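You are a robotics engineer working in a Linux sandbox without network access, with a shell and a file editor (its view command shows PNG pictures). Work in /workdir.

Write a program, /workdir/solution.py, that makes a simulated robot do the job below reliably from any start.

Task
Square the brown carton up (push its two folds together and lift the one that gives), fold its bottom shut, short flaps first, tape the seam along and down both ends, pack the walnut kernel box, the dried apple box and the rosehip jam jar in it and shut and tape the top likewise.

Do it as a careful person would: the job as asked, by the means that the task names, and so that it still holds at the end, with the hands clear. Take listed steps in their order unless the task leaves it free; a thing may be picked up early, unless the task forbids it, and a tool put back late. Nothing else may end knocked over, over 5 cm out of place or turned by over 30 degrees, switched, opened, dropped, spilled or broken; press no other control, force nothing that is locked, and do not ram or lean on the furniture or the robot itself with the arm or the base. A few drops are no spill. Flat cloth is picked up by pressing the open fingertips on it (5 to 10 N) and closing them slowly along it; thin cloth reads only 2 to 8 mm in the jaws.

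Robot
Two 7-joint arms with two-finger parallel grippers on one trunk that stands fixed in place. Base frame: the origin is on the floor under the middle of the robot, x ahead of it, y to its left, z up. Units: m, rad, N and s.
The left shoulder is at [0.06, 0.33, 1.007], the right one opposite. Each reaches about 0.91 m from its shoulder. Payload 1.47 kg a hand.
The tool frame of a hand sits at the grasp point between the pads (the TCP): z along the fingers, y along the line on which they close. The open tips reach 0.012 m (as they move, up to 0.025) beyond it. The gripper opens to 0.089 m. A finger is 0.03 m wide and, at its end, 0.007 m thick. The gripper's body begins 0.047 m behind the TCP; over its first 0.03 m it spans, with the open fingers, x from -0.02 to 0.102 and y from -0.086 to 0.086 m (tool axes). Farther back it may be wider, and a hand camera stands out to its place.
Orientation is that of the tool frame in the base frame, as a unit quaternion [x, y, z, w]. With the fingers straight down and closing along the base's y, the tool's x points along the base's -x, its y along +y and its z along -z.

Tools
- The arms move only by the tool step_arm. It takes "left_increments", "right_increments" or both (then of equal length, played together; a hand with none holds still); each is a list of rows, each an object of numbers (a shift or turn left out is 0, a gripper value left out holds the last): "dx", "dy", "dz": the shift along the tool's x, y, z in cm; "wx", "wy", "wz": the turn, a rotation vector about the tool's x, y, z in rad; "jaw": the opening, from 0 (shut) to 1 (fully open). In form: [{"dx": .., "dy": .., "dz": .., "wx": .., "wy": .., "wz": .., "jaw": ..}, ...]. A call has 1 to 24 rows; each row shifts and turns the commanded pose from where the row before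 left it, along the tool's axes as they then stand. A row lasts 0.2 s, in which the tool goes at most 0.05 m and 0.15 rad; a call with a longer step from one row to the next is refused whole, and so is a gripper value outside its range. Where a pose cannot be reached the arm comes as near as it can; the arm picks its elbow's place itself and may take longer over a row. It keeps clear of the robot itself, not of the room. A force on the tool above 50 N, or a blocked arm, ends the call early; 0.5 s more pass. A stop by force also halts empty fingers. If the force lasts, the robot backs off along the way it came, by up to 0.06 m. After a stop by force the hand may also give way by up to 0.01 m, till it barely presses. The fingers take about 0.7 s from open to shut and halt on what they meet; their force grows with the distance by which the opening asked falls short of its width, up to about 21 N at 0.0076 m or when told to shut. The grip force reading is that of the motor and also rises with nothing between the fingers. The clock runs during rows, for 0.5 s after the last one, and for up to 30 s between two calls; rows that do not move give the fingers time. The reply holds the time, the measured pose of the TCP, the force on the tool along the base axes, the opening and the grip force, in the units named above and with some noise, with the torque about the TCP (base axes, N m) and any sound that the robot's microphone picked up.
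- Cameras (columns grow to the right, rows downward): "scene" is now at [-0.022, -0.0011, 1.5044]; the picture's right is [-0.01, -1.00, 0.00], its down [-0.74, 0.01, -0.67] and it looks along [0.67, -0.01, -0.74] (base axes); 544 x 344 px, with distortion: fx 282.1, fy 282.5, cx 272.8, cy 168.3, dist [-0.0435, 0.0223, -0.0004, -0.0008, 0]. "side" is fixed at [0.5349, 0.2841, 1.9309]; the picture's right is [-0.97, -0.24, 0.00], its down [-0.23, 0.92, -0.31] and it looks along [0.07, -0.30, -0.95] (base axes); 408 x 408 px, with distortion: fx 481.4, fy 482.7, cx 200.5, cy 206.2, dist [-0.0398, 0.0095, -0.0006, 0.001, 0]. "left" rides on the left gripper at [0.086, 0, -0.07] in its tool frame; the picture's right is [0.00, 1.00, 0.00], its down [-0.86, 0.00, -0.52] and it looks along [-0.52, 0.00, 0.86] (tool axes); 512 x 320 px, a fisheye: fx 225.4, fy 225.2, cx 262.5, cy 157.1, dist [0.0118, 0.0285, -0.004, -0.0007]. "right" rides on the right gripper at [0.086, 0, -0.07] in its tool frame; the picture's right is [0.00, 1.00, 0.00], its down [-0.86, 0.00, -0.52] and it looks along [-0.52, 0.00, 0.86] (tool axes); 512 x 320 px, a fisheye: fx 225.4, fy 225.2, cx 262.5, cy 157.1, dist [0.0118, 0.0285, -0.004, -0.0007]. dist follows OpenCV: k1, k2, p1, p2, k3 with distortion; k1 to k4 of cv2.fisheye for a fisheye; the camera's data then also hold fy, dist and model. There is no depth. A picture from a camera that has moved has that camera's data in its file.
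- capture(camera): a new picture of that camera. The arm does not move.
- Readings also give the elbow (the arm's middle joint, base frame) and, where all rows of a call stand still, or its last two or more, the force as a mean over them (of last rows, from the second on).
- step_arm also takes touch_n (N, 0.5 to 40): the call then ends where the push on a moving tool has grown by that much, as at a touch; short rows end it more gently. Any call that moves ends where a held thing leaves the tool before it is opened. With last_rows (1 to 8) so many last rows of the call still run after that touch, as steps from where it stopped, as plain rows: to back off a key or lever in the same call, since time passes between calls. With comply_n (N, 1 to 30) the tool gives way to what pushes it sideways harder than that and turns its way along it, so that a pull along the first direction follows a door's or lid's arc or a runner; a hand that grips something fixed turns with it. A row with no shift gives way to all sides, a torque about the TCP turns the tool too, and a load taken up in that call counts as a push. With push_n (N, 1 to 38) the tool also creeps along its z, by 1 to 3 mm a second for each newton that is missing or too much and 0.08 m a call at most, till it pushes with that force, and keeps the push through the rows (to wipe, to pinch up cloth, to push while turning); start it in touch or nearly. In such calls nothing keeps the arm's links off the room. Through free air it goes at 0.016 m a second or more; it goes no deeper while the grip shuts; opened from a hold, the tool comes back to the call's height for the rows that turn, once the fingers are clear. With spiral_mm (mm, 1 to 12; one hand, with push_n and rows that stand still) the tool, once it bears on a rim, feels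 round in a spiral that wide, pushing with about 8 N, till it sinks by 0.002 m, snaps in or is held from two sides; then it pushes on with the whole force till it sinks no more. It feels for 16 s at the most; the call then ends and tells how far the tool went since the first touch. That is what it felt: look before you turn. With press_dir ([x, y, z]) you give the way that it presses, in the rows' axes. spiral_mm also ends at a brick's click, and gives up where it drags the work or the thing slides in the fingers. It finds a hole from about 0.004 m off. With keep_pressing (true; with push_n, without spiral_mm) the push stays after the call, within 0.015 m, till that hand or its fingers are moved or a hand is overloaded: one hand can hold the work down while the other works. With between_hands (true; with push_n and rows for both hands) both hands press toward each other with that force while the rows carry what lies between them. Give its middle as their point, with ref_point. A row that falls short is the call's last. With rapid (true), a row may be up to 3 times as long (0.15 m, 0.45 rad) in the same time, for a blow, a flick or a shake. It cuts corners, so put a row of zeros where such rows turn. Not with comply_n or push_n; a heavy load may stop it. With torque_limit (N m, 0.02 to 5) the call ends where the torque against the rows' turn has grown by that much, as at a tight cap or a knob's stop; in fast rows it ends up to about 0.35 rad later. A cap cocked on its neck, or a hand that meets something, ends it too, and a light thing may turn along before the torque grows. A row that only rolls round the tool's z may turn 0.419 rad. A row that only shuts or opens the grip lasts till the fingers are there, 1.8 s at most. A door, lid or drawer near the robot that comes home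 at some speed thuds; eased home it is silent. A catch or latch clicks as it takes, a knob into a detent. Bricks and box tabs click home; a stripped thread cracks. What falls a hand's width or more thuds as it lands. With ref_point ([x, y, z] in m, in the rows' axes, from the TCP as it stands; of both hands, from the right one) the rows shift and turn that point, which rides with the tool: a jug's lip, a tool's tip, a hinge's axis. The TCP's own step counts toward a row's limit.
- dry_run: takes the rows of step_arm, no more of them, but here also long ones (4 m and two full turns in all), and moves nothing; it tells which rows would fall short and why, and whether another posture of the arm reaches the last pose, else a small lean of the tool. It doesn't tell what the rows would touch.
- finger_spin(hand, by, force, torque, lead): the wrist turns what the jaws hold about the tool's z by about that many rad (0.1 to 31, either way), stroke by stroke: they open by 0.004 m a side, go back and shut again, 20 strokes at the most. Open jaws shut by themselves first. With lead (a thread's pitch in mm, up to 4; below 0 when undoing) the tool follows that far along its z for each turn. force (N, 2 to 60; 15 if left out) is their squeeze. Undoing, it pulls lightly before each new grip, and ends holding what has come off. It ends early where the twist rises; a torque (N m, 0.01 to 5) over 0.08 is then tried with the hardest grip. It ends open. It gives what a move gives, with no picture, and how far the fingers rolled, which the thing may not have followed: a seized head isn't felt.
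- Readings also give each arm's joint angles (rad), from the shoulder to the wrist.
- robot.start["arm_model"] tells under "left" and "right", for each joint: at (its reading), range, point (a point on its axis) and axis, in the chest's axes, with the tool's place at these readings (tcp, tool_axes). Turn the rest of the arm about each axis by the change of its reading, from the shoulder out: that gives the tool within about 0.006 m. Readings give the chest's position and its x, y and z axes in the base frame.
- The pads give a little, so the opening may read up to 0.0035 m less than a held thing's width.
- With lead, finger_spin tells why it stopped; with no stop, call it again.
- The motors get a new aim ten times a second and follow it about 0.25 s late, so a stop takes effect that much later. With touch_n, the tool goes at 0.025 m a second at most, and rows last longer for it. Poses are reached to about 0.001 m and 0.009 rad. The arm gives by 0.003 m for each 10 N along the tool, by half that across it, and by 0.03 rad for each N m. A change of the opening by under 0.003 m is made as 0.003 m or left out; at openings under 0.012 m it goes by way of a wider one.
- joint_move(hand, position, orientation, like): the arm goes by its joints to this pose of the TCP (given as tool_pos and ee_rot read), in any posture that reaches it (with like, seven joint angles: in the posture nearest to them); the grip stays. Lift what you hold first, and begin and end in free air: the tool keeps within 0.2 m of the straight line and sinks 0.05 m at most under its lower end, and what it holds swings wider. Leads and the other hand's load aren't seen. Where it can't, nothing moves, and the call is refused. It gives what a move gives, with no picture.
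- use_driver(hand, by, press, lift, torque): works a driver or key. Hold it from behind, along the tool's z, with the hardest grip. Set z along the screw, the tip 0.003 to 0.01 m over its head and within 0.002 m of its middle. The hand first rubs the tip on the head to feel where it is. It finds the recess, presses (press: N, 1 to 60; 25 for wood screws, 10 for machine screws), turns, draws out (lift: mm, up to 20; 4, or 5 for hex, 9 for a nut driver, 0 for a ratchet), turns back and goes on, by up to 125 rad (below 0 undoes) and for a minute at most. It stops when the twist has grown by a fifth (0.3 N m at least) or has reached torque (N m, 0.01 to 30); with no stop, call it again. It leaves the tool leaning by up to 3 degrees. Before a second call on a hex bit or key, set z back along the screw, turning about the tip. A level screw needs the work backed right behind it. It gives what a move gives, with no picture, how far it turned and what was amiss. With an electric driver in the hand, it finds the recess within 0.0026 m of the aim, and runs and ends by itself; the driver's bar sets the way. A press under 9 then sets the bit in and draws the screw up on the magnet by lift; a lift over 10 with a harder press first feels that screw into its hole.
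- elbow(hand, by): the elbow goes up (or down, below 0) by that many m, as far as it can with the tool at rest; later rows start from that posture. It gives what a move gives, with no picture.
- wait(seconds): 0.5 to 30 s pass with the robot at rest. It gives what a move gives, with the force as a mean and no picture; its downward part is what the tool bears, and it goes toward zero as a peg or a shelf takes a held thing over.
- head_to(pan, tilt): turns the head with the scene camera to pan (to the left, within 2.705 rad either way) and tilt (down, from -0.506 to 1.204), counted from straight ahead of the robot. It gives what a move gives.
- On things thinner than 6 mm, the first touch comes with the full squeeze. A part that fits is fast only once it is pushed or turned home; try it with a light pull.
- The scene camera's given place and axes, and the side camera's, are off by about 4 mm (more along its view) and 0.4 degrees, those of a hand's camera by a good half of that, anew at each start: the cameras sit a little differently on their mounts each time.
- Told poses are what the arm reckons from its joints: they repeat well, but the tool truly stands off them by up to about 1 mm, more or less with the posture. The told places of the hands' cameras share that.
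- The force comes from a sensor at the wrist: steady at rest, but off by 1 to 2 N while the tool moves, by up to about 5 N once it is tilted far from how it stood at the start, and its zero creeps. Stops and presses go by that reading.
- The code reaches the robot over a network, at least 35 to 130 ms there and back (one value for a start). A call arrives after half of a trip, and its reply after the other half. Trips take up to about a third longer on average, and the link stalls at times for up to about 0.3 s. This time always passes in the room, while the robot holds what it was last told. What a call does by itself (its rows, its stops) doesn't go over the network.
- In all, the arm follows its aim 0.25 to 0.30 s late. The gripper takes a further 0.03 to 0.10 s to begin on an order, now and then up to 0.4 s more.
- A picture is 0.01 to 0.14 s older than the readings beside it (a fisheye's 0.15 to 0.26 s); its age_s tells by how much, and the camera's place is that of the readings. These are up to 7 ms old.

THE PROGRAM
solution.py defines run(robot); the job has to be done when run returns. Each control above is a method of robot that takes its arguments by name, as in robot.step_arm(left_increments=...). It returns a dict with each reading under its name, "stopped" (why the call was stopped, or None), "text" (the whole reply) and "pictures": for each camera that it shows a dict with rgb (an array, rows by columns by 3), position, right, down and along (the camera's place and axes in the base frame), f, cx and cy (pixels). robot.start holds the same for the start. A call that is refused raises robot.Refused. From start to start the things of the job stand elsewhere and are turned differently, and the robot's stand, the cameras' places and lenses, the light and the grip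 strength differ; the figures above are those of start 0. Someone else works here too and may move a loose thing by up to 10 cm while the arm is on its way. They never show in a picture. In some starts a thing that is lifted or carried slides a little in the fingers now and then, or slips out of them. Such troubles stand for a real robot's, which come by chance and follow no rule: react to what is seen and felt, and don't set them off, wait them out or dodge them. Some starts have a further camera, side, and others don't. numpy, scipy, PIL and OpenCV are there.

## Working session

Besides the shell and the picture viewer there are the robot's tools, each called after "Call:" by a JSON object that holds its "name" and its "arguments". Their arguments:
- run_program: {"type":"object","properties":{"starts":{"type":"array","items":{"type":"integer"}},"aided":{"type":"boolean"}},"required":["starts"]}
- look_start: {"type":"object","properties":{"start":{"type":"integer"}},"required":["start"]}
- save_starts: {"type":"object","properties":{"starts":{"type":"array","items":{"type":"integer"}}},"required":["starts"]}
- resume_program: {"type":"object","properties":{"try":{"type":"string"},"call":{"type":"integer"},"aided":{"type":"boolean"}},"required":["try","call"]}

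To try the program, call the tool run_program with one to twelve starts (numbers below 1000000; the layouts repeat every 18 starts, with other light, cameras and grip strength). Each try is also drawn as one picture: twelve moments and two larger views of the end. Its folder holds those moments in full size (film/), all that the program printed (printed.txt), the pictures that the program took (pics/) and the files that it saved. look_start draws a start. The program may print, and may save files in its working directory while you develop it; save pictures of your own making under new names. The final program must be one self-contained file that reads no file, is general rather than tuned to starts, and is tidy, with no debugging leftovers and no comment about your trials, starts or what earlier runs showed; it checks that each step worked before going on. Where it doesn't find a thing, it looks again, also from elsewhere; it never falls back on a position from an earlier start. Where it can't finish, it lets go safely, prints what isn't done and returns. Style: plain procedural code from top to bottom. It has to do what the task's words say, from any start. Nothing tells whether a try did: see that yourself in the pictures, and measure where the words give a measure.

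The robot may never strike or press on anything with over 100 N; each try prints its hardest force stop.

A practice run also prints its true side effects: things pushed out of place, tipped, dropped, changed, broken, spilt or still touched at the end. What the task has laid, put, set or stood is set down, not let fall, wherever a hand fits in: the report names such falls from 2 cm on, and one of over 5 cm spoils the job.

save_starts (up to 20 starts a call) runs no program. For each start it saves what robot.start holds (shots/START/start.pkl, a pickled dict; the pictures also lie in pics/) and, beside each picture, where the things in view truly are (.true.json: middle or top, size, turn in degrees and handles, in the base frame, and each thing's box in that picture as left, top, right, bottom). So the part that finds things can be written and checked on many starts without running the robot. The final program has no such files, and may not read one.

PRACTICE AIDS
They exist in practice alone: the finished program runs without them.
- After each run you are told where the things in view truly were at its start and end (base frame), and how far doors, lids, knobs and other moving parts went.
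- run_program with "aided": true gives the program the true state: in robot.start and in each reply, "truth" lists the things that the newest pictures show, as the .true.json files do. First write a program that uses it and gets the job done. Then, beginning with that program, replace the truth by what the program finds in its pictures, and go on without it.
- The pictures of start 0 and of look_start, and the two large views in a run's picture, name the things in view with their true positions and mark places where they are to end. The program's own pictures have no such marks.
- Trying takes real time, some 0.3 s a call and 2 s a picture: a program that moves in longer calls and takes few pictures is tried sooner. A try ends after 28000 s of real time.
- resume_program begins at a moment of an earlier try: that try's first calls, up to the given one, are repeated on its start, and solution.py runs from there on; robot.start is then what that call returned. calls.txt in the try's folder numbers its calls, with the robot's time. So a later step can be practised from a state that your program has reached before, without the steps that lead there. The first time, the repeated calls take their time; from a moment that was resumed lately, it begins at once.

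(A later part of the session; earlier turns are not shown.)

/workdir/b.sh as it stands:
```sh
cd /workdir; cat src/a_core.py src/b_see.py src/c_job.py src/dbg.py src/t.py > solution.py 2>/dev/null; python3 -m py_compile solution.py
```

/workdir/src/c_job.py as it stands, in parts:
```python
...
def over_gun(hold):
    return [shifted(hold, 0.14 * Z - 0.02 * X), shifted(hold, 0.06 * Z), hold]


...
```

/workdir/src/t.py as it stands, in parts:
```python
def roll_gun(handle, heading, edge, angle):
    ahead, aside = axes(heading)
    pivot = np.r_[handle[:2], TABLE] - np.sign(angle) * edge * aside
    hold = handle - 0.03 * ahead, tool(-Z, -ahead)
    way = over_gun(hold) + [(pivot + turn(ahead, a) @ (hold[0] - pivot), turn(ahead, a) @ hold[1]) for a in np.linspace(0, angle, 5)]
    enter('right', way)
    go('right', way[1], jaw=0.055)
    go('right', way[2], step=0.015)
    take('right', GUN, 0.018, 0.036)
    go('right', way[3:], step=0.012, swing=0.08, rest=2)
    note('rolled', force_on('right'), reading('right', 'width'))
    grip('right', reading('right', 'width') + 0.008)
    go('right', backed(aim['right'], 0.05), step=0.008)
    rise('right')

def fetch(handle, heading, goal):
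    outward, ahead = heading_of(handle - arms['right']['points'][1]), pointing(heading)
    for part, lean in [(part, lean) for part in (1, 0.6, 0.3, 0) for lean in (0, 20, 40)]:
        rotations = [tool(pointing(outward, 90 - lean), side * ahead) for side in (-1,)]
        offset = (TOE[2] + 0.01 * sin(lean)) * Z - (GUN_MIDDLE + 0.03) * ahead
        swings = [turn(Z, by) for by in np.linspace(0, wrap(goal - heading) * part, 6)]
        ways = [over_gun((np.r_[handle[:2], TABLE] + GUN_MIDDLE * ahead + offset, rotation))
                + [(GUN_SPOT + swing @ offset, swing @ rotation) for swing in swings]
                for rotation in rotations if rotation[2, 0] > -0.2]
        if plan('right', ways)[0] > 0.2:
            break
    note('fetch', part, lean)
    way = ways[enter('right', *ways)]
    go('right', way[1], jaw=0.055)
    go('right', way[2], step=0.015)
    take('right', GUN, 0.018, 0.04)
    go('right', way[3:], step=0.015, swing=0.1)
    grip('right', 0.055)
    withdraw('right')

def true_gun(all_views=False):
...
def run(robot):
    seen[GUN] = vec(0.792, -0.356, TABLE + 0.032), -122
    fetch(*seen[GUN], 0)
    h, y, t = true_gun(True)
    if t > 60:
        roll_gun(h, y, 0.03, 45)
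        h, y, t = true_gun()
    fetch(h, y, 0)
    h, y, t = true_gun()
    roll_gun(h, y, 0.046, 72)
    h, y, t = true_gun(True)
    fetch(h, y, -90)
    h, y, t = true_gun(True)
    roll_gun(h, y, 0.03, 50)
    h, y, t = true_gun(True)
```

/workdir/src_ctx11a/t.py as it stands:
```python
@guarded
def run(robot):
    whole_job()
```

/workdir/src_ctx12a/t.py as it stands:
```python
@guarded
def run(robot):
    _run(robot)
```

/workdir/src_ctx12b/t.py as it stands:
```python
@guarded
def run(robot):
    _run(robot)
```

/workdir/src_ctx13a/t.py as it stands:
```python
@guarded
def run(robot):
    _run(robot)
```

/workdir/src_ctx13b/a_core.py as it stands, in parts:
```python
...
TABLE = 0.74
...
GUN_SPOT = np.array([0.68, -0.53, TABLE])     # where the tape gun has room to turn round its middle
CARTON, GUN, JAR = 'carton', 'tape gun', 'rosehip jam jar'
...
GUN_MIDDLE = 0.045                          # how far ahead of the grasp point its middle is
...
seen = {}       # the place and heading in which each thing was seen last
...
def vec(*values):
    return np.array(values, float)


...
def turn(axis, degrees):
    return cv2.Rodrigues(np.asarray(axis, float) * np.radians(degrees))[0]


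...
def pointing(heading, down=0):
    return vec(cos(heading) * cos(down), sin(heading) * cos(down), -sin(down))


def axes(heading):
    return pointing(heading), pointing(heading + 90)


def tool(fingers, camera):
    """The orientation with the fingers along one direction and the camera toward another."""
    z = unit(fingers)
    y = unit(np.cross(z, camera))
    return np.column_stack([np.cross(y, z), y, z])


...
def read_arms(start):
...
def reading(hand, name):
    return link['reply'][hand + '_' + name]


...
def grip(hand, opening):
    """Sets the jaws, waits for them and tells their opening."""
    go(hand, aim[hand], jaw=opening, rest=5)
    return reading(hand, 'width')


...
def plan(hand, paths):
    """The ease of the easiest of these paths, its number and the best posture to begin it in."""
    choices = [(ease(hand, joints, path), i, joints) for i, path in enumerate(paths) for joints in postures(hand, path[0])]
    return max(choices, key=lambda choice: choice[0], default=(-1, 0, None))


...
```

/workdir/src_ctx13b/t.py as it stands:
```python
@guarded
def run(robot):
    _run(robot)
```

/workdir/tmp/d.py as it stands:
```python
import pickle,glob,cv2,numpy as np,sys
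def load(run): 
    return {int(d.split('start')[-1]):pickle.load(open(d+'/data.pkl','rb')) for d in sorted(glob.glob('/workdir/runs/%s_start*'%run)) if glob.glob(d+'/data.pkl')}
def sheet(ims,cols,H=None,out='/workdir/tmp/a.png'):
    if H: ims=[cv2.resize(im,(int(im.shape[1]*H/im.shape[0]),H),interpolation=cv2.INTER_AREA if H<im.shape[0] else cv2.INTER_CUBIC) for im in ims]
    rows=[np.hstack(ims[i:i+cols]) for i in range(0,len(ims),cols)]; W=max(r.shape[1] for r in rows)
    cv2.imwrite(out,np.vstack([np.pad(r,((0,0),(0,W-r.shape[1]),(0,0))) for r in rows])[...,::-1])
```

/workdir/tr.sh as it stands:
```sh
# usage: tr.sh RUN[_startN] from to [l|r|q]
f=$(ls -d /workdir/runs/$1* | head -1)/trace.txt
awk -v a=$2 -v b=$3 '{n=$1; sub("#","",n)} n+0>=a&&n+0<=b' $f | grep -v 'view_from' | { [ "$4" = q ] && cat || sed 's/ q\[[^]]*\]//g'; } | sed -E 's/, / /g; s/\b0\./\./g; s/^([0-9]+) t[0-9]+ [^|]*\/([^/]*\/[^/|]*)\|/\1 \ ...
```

Call:
{"name": "resume_program", "arguments": {"try": "095_start80", "call": 144, "aided": true}}

```text
start 80: the program ran to its end; ended at 339 s after 51 calls; force stops 0; side effects: parcel back bottom is still touched; parcel front bottom is still touched; picture: runs/099_start80/film.png
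truly, at the start (base frame, m): brown carton middle [0.632, -0.267, 0.742], turned -62.0 degrees; walnut kernel box middle [0.71, 0.066, 0.769], turned 35.0 degrees; brown carton inside top [0.594, -0.286, 0.813], turned -62.0 degrees; dried apple box middle [0.765, -0.012, 0.767], turned 40.0 degrees; rosehip jam jar middle [0.658, 0.142, 0.781], turned 45.0 degrees; brown carton left bottom flap middle [0.547, -0.277, 0.748], turned to 0.0 degrees (shut 90.0, open 0.0); brown carton front bottom flap middle [0.557, -0.306, 0.742], turned to 0.0 degrees (shut 90.0, open 0.0); brown carton left wall middle [0.618, -0.24, 0.748], turned to 2.0 degrees (shut 90.0, open 0.0); brown carton back bottom flap middle [0.622, -0.43, 0.751], turned to 0.0 degrees (shut 90.0, open 0.0); brown carton back wall middle [0.697, -0.391, 0.751], turned to 178.0 degrees (shut 90.0, open 0.0); brown carton left top flap middle [0.688, -0.203, 0.748], turned to 0.0 degrees (shut 90.0, open 0.0); brown carton front top flap middle [0.706, -0.228, 0.742], turned to 0.0 degrees (shut 90.0, open 0.0)
truly, at the end (base frame, m): brown carton middle [0.575, -0.259, 0.859], turned -34.0 degrees; walnut kernel box middle [0.71, 0.066, 0.769], turned 35.0 degrees; brown carton inside top [0.615, -0.199, 0.901], turned -34.0 degrees; dried apple box middle [0.765, -0.012, 0.767], turned 40.0 degrees; rosehip jam jar middle [0.658, 0.142, 0.781], turned 45.0 degrees; brown carton left bottom flap middle [0.562, -0.165, 0.904], turned to 89.5 degrees (shut 90.0, open 0.0); brown carton left wall middle [0.534, -0.144, 0.859], turned to 87.5 degrees (shut 90.0, open 0.0); brown carton front bottom flap middle [0.595, -0.229, 0.911], turned to 83.1 degrees (shut 90.0, open 0.0); brown carton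 back bottom flap middle [0.641, -0.172, 0.911], turned to 83.3 degrees (shut 90.0, open 0.0); brown carton back wall middle [0.66, -0.143, 0.859], turned to 92.5 degrees (shut 90.0, open 0.0); brown carton left top flap middle [0.534, -0.144, 0.779], turned to 0.0 degrees (shut 90.0, open 0.0); brown carton right bottom flap middle [0.673, -0.237, 0.904], turned to 89.4 degrees (shut 90.0, open 0.0); brown carton front top flap middle [0.575, -0.258, 0.775], turned to 0.4 degrees (shut 90.0, open 0.0); brown carton right wall middle [0.702, -0.258, 0.859], turned to 87.5 degrees (shut 90.0, open 0.0); blue tape gun middle [0.627, -0.43, 0.793], turned -73.0 degrees; brown carton right top flap middle [0.702, -0.258, 0.779], turned to -0.0 degrees (shut 90.0, open 0.0)
truly, parts that move: brown carton left bottom flap turns from 90 (shut) to 0 (open) degrees: 0 at the start, 0 to 89.6 on the way, 89.5 at the end; brown carton front bottom flap turns from 90 (shut) to 0 (open) degrees: 0 at the start, 0 to 86.6 on the way, 83.1 at the end; brown carton left wall turns from 90 (shut) to 0 (open) degrees: 2 at the start, 2 to 87.9 on the way, 87.5 at the end; brown carton back bottom flap turns from 90 (shut) to 0 (open) degrees: 0 at the start, 0 to 86.8 on the way, 83.3 at the end; brown carton back wall turns from 90 (shut) to 0 (open) degrees: 178 at the start, 92.1 to 178 on the way, 92.5 at the end; brown carton left top flap turns from 90 (shut) to 0 (open) degrees: 0 at the start, 0 to 0 on the way, 0 at the end; brown carton front top flap turns from 90 (shut) to 0 (open) degrees: 0 at the start, -0.1 to 0.4 on the way, 0.4 at the end; brown carton right bottom flap turns from 90 (shut) to 0 (open) degrees: 89.6 at the start, 89.4 to 89.6 on the way, 89.4 at the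 end
#0 fetch 0.600 20
#39 [0.680 -0.533 0.789] -52.0 90 [0.622 -0.460 0.772]
#46 rolled [0.0000 0.300 -5.0] 0.0336
#51 !! true_gun:1876/view_from:488 joint_move stopped (right hand): the held thing left the tool; the commanded pose is now the measured one F [-2.0 1.000 5.0] [1.000 0.0000 -1.000]
#51 GIVEUP the arms were stopped: stopped (right hand): the held thing left the tool; the commanded pose is now the measured one
```

```bash
cd /workdir; sh tr.sh 099_start80 43 51 r | cut -c1-150; sh tr.sh 099_start80 6 14 r | cut -c1-150; ls runs/099_start80/film; python3 - <<'EOF'
import sys; sys.path.insert(0,'/workdir/tmp')
from d import *
D=load('099')[80]
sheet([list(x['pics'].values())[0]['rgb'] for x in D],3,320)
EOF
```

```text
43 t322 roll_gun:1845 | [.633 -.474 .832] F[-.3 .1 -.7] w0.0555
44 t323 roll_gun:1846 | [.632 -.474 .772] F[.0 .1 -.7] w0.0555
45 t325 roll_gun:1847/take:340 | [.632 -.474 .772] F[.8 -.1 -.6] w0.0336
46 t329 roll_gun:1848 | [.608 -.494 .783] F[.0 .3 -5.0] w0.0336
47 t331 roll_gun:1850 | [.608 -.494 .783] F[-.4 .1 -2.8] w0.0423
48 t333 roll_gun:1851 | [.58 -.515 .818] F[.1 .0 -2.9] w0.0420
49 t335 roll_gun:1852 | [.58 -.516 1.079] F[.0 .4 -4.9] w0.0429
6 t271 fetch:1870 | [.631 -.474 .777] F[-2.0 1.7 4.8] w0.0372
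7 t274 fetch:1871 | [.631 -.475 .777] F[-.2 .6 -.7] w0.0555
8 t275 fetch:1872/withdraw:461 | [.626 -.49 .822] F[.0 .3 -.5] w0.0555
9 t277 fetch:1872/withdraw:462 | [.626 -.49 1.04] F[-.3 .3 .0] w0.0555
14 t284 true_gun:1877 | [.615 -.538 1.0] F[.1 .3 -.4] w0.0885
00_257s.png
01_270s.png
02_270s.png
03_285s.png
04_285s.png
05_300s.png
06_300s.png
07_315s.png
08_315s.png
09_331s.png
10_331s.png
11_339s.png
```

View /workdir/tmp/a.png

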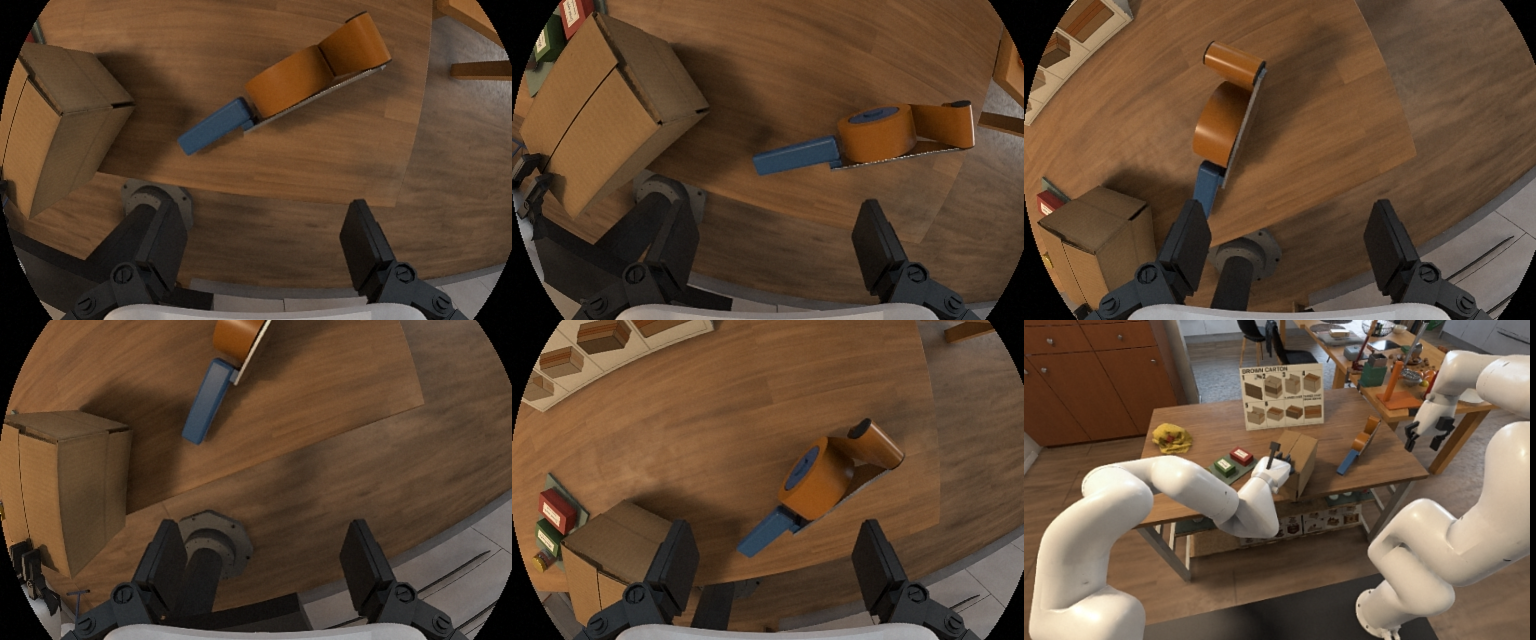

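```bash
cd /workdir; python3 - <<'EOF'
s=open('src/t.py').read()
s=s.replace("grip('right', reading('right', 'width') + 0.008)","grip('right', 0.06)")
s=s[:s.index("    seen[GUN] = vec(0.792")]+'''    seen[GUN] = vec(0.792, -0.356, TABLE + 0.032), -122
    h, y, t = true_gun()
    roll_gun(h, y, 0.022, 40)
    h, y, t = true_gun()
    fetch(h, y, 0)
    h, y, t = true_gun()
    roll_gun(h, y, 0.046, 72)
    h, y, t = true_gun(True)
    fetch(h, y, -90)
    h, y, t = true_gun(True)
    roll_gun(h, y, 0.022, 40)
    h, y, t = true_gun(True)
'''
s=s.replace("0.018, 0.036)","0.018, 0.044)").replace("0.018, 0.04)","0.018, 0.044)")
open('src/t.py','w').write(s)
EOF
sh b.sh
```

```text
(no output)
```

Call:
{"name": "resume_program", "arguments": {"try": "099_start80", "call": 183, "aided": true}}

```text
start 80: the program ran to its end; ended at 381 s after 41 calls; force stops 0; side effects: parcel back bottom is still touched; parcel front bottom is still touched; picture: runs/100_start80/film.png
truly, at the start (base frame, m): brown carton middle [0.632, -0.267, 0.742], turned -62.0 degrees; walnut kernel box middle [0.71, 0.066, 0.769], turned 35.0 degrees; brown carton inside top [0.594, -0.286, 0.813], turned -62.0 degrees; dried apple box middle [0.765, -0.012, 0.767], turned 40.0 degrees; rosehip jam jar middle [0.658, 0.142, 0.781], turned 45.0 degrees; brown carton left bottom flap middle [0.547, -0.277, 0.748], turned to 0.0 degrees (shut 90.0, open 0.0); brown carton front bottom flap middle [0.557, -0.306, 0.742], turned to 0.0 degrees (shut 90.0, open 0.0); brown carton left wall middle [0.618, -0.24, 0.748], turned to 2.0 degrees (shut 90.0, open 0.0); brown carton back bottom flap middle [0.622, -0.43, 0.751], turned to 0.0 degrees (shut 90.0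, open 0.0); brown carton back wall middle [0.697, -0.391, 0.751], turned to 178.0 degrees (shut 90.0, open 0.0); brown carton left top flap middle [0.688, -0.203, 0.748], turned to 0.0 degrees (shut 90.0, open 0.0); brown carton front top flap middle [0.706, -0.228, 0.742], turned to 0.0 degrees (shut 90.0, open 0.0)
truly, at the end (base frame, m): brown carton middle [0.57, -0.26, 0.859], turned -37.0 degrees; walnut kernel box middle [0.71, 0.066, 0.769], turned 35.0 degrees; brown carton inside top [0.613, -0.202, 0.901], turned -37.0 degrees; dried apple box middle [0.765, -0.012, 0.767], turned 40.0 degrees; rosehip jam jar middle [0.658, 0.142, 0.781], turned 45.0 degrees; brown carton left bottom flap middle [0.561, -0.165, 0.903], turned to 89.5 degrees (shut 90.0, open 0.0); brown carton left wall middle [0.533, -0.143, 0.859], turned to 87.8 degrees (shut 90.0, open 0.0); brown carton front bottom flap middle [0.591, -0.231, 0.91], turned to 86.0 degrees (shut 90.0, open 0.0); brown carton back bottom flap middle [0.639, -0.176, 0.909], turned to 86.1 degrees (shut 90.0, open 0.0); brown carton back wall middle [0.66, -0.148, 0.859], turned to 92.2 degrees (shut 90.0, open 0.0); brown carton left top flap middle [0.534, -0.143, 0.779], turned to 0.0 degrees (shut 90.0, open 0.0); brown carton right bottom flap middle [0.669, -0.242, 0.904], turned to 89.5 degrees (shut 90.0, open 0.0); brown carton front top flap middle [0.57, -0.26, 0.775], turned to 0.1 degrees (shut 90.0, open 0.0); brown carton right wall middle [0.697, -0.265, 0.859], turned to 87.8 degrees (shut 90.0, open 0.0); brown carton right top flap middle [0.697, -0.265, 0.779], turned to -0.0 degrees (shut 90.0, open 0.0); blue tape gun middle [0.68, -0.513, 0.769], turned 0.0 degrees
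truly, parts that move: brown carton left bottom flap turns from 90 (shut) to 0 (open) degrees: 0 at the start, 0 to 89.6 on the way, 89.5 at the end; brown carton front bottom flap turns from 90 (shut) to 0 (open) degrees: 0 at the start, 0 to 86.6 on the way, 86 at the end; brown carton left wall turns from 90 (shut) to 0 (open) degrees: 2 at the start, 2 to 87.9 on the way, 87.8 at the end; brown carton back bottom flap turns from 90 (shut) to 0 (open) degrees: 0 at the start, 0 to 86.8 on the way, 86.1 at the end; brown carton back wall turns from 90 (shut) to 0 (open) degrees: 178 at the start, 92.1 to 178 on the way, 92.2 at the end; brown carton left top flap turns from 90 (shut) to 0 (open) degrees: 0 at the start, 0 to 0 on the way, 0 at the end; brown carton front top flap turns from 90 (shut) to 0 (open) degrees: 0 at the start, -0.1 to 0.2 on the way, 0.1 at the end; brown carton right bottom flap turns from 90 (shut) to 0 (open) degrees: 89.6 at the start, 89.5 to 89.6 on the way, 89.5 at the end
#5 [0.680 -0.533 0.789] -52.0 90 [0.622 -0.460 0.772]
#13 rolled [0.500 0.600 -0.500] 0.0336
#23 [0.624 -0.555 0.769] -70.0 0 [0.576 -0.473 0.769]
#23 fetch 1 0
#41 [0.680 -0.513 0.769] 0.0000 0 [0.587 -0.530 0.769]
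#41 enter right 0 -1 [-0.755 0.388 0.453 1.7 -0.191 1.058 2.9]
#41 GIVEUP the right hand cannot reach its work
```

```bash
cd /workdir; cat > tmp/g5.py <<'EOF'
import pickle
exec(open('/workdir/src/a_core.py').read()+open('/workdir/src/b_see.py').read()+open('/workdir/src/c_job.py').read())
read_arms(pickle.load(open('/workdir/shots/0/start.pkl','rb')))
def way(handle, heading, edge, angle, side):
    ahead, aside = axes(heading)
    pivot = np.r_[handle[:2], TABLE] - np.sign(angle) * edge * aside
    hold = handle - 0.03 * ahead, tool(-Z, side*ahead)
    return over_gun(hold) + [(pivot + turn(ahead, a) @ (hold[0] - pivot), turn(ahead, a) @ hold[1]) for a in np.linspace(0, angle, 5)]
H=range(-180,180,30); print(' '*18,*['%5d'%h for h in H])
for edge,angle,side in ((0.022,40,-1),(0.022,-40,-1),(0.082,70,-1),(0.082,70,1),(0.082,65,1),(0.046,72,1)):
    print('%18s'%((edge,angle,side),),*['%5.2f'%plan('right',[way(GUN_SPOT+0.032*Z-GUN_MIDDLE*pointing(h),h,edge,angle,side)])[0] for h in H])
EOF
python3 tmp/g5.py
```

```text
                    -180  -150  -120   -90   -60   -30     0    30    60    90   120   150
   (0.022, 40, -1) -1.00  0.38  0.69  0.69  0.53  0.37  0.08 -1.00 -1.00 -1.00 -1.00 -1.00
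  (0.022, -40, -1) -1.00 -1.00 -1.00 -1.00 -1.00  0.77  0.17 -0.54  0.10  0.60  0.33 -1.00
   (0.082, 70, -1) -1.00  0.37  0.60  0.32  0.30  0.05 -1.00 -1.00 -1.00 -1.00 -1.00 -1.00
    (0.082, 70, 1) -1.00 -0.89 -0.87  0.32  0.30  0.59 -1.00 -1.00 -1.00 -1.00 -1.00 -1.00
    (0.082, 65, 1) -1.00 -0.82 -0.78  0.25  0.41  0.64 -1.00 -1.00 -1.00 -1.00 -1.00 -1.00
    (0.046, 72, 1) -1.00 -0.93 -0.89  0.28  0.25  0.53 -1.00 -1.00 -1.00 -1.00 -1.00 -1.00
```

```bash
cd /workdir; python3 - <<'EOF'
s=open('src/t.py').read()
s=s.replace("def roll_gun(handle, heading, edge, angle):","def roll_gun(handle, heading, edge, angle, side=-1):").replace("tool(-Z, -ahead)","tool(-Z, side * ahead)")
s=s[:s.index("    seen[GUN] = vec(0.792")]+'''    seen[GUN] = vec(0.792, -0.356, TABLE + 0.032), -122
    h, y, t = true_gun()
    fetch(h, y, -45)
    h, y, t = true_gun()
    roll_gun(h, y, 0.046, 75, 1)
    h, y, t = true_gun()
    if t > 60 and t < 120:
        fetch(h, y, -100)
        h, y, t = true_gun(True)
        fetch(h, y, -45)
        h, y, t = true_gun(True)
        roll_gun(h, y, 0.022, 45)
        h, y, t = true_gun()
    fetch(h, y, -100)
    h, y, t = true_gun(True)
    fetch(h, y, -20)
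    h, y, t = true_gun(True)
'''
open('src/t.py','w').write(s)
EOF
sh b.sh; tail -2 runs/100_start80/calls.txt
```

```text
223 381.3 s step_arm
224 381.4 s capture
```

Call:
{"name": "resume_program", "arguments": {"try": "100_start80", "call": 224, "aided": true}}

```text
start 80: the program ran to its end; ended at 385 s after 4 calls; force stops 0; side effects: parcel back bottom is still touched; parcel front bottom is still touched; picture: runs/101_start80/film.png
truly, at the start (base frame, m): brown carton middle [0.632, -0.267, 0.742], turned -62.0 degrees; walnut kernel box middle [0.71, 0.066, 0.769], turned 35.0 degrees; brown carton inside top [0.594, -0.286, 0.813], turned -62.0 degrees; dried apple box middle [0.765, -0.012, 0.767], turned 40.0 degrees; rosehip jam jar middle [0.658, 0.142, 0.781], turned 45.0 degrees; brown carton left bottom flap middle [0.547, -0.277, 0.748], turned to 0.0 degrees (shut 90.0, open 0.0); brown carton front bottom flap middle [0.557, -0.306, 0.742], turned to 0.0 degrees (shut 90.0, open 0.0); brown carton left wall middle [0.618, -0.24, 0.748], turned to 2.0 degrees (shut 90.0, open 0.0); brown carton back bottom flap middle [0.622, -0.43, 0.751], turned to 0.0 degrees (shut 90.0, open 0.0); brown carton back wall middle [0.697, -0.391, 0.751], turned to 178.0 degrees (shut 90.0, open 0.0); brown carton left top flap middle [0.688, -0.203, 0.748], turned to 0.0 degrees (shut 90.0, open 0.0); brown carton front top flap middle [0.706, -0.228, 0.742], turned to 0.0 degrees (shut 90.0, open 0.0)
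truly, at the end (base frame, m): brown carton middle [0.57, -0.26, 0.859], turned -37.0 degrees; walnut kernel box middle [0.71, 0.066, 0.769], turned 35.0 degrees; brown carton inside top [0.613, -0.202, 0.901], turned -37.0 degrees; dried apple box middle [0.765, -0.012, 0.767], turned 40.0 degrees; rosehip jam jar middle [0.658, 0.142, 0.781], turned 45.0 degrees; brown carton left bottom flap middle [0.561, -0.165, 0.903], turned to 89.5 degrees (shut 90.0, open 0.0); brown carton left wall middle [0.533, -0.143, 0.859], turned to 87.8 degrees (shut 90.0, open 0.0); brown carton front bottom flap middle [0.591, -0.231, 0.91], turned to 86.0 degrees (shut 90.0, open 0.0); brown carton back bottom flap middle [0.639, -0.176, 0.909], turned to 86.1 degrees (shut 90.0, open 0.0); brown carton back wall middle [0.66, -0.148, 0.859], turned to 92.2 degrees (shut 90.0, open 0.0); brown carton left top flap middle [0.534, -0.143, 0.779], turned to 0.0 degrees (shut 90.0, open 0.0); brown carton right bottom flap middle [0.669, -0.242, 0.904], turned to 89.5 degrees (shut 90.0, open 0.0); brown carton front top flap middle [0.57, -0.26, 0.775], turned to 0.1 degrees (shut 90.0, open 0.0); brown carton right wall middle [0.697, -0.265, 0.859], turned to 87.8 degrees (shut 90.0, open 0.0); brown carton right top flap middle [0.697, -0.265, 0.779], turned to -0.0 degrees (shut 90.0, open 0.0); blue tape gun middle [0.68, -0.513, 0.769], turned 0.0 degrees
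truly, parts that move: brown carton left bottom flap turns from 90 (shut) to 0 (open) degrees: 0 at the start, 0 to 89.5 on the way, 89.5 at the end; brown carton front bottom flap turns from 90 (shut) to 0 (open) degrees: 0 at the start, 0 to 86.2 on the way, 86 at the end; brown carton left wall turns from 90 (shut) to 0 (open) degrees: 2 at the start, 2 to 87.9 on the way, 87.8 at the end; brown carton back bottom flap turns from 90 (shut) to 0 (open) degrees: 0 at the start, 0 to 86.4 on the way, 86.1 at the end; brown carton back wall turns from 90 (shut) to 0 (open) degrees: 178 at the start, 92.1 to 178 on the way, 92.2 at the end; brown carton left top flap turns from 90 (shut) to 0 (open) degrees: 0 at the start, 0 to 0 on the way, 0 at the end; brown carton front top flap turns from 90 (shut) to 0 (open) degrees: 0 at the start, 0 to 0.2 on the way, 0.1 at the end; brown carton right bottom flap turns from 90 (shut) to 0 (open) degrees: 89.5 at the start, 89.5 to 89.5 on the way, 89.5 at the end
#4 [0.680 -0.513 0.769] 0.0000 0 [0.587 -0.530 0.769]
#4 fetch 0 40
#4 enter right 0 -1 None
#4 GIVEUP the right hand cannot reach its work
```

```bash
cd /workdir && wc -l src/*.py && cat src/t.py && cat b.sh
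```

```text
  488 src/a_core.py
  393 src/b_see.py
  882 src/c_job.py
   75 src/dbg.py
  124 src/fake.py
   66 src/t.py
    3 src/t_full.py
 2031 total
def roll_gun(handle, heading, edge, angle, side=-1):
    ahead, aside = axes(heading)
    pivot = np.r_[handle[:2], TABLE] - np.sign(angle) * edge * aside
    hold = handle - 0.03 * ahead, tool(-Z, side * ahead)
    way = over_gun(hold) + [(pivot + turn(ahead, a) @ (hold[0] - pivot), turn(ahead, a) @ hold[1]) for a in np.linspace(0, angle, 5)]
    enter('right', way)
    go('right', way[1], jaw=0.055)
    go('right', way[2], step=0.015)
    take('right', GUN, 0.018, 0.044)
    go('right', way[3:], step=0.012, swing=0.08, rest=2)
    note('rolled', force_on('right'), reading('right', 'width'))
    grip('right', 0.06)
    go('right', backed(aim['right'], 0.05), step=0.008)
    rise('right')

def fetch(handle, heading, goal):
    outward, ahead = heading_of(handle - arms['right']['points'][1]), pointing(heading)
    for part, lean in [(part, lean) for part in (1, 0.6, 0.3, 0) for lean in (0, 20, 40)]:
        rotations = [tool(pointing(outward, 90 - lean), side * ahead) for side in (-1,)]
        offset = (TOE[2] + 0.01 * sin(lean)) * Z - (GUN_MIDDLE + 0.03) * ahead
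        swings = [turn(Z, by) for by in np.linspace(0, wrap(goal - heading) * part, 6)]
        ways = [over_gun((np.r_[handle[:2], TABLE] + GUN_MIDDLE * ahead + offset, rotation))
                + [(GUN_SPOT + swing @ offset, swing @ rotation) for swing in swings]
                for rotation in rotations if rotation[2, 0] > -0.2]
        if plan('right', ways)[0] > 0.2:
            break
    note('fetch', part, lean)
    way = ways[enter('right', *ways)]
    go('right', way[1], jaw=0.055)
    go('right', way[2], step=0.015)
    take('right', GUN, 0.018, 0.044)
    go('right', way[3:], step=0.015, swing=0.1)
    grip('right', 0.055)
    withdraw('right')

def true_gun(all_views=False):
    for i, (off, lean) in enumerate([((0, 0), 0), ((0.02, 0.12), 0), ((0.02, -0.12), 0), ((-0.1, 0), 0), ((0.12, 0), 0)][:5 if all_views else 1]):
        view_from('right', GUN_SPOT + vec(*off, 0.05), 0.3)
        go('right', aim['right'], jaw=FULL_JAW, rest=3)
        look('right')
        if 'blue tape gun' in TR: g = TR['blue tape gun']
    if all_views:
        park('right'); look('scene')
    note(g['centre'], g['yaw'], g['tilt'], g['handles'][0])
    h = np.array(g['handles'][0]) + 0.048 * pointing(g['yaw'])
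    return vec(h[0], h[1], TABLE + 0.032), g['yaw'], g['tilt']

@guarded
def run(robot):
    seen[GUN] = vec(0.792, -0.356, TABLE + 0.032), -122
    h, y, t = true_gun()
    fetch(h, y, -45)
    h, y, t = true_gun()
    roll_gun(h, y, 0.046, 75, 1)
    h, y, t = true_gun()
    if t > 60 and t < 120:
        fetch(h, y, -100)
        h, y, t = true_gun(True)
        fetch(h, y, -45)
        h, y, t = true_gun(True)
        roll_gun(h, y, 0.022, 45)
        h, y, t = true_gun()
    fetch(h, y, -100)
    h, y, t = true_gun(True)
    fetch(h, y, -20)
    h, y, t = true_gun(True)
cd /workdir; cat src/a_core.py src/b_see.py src/c_job.py src/dbg.py src/t.py > solution.py 2>/dev/null; python3 -m py_compile solution.py
```

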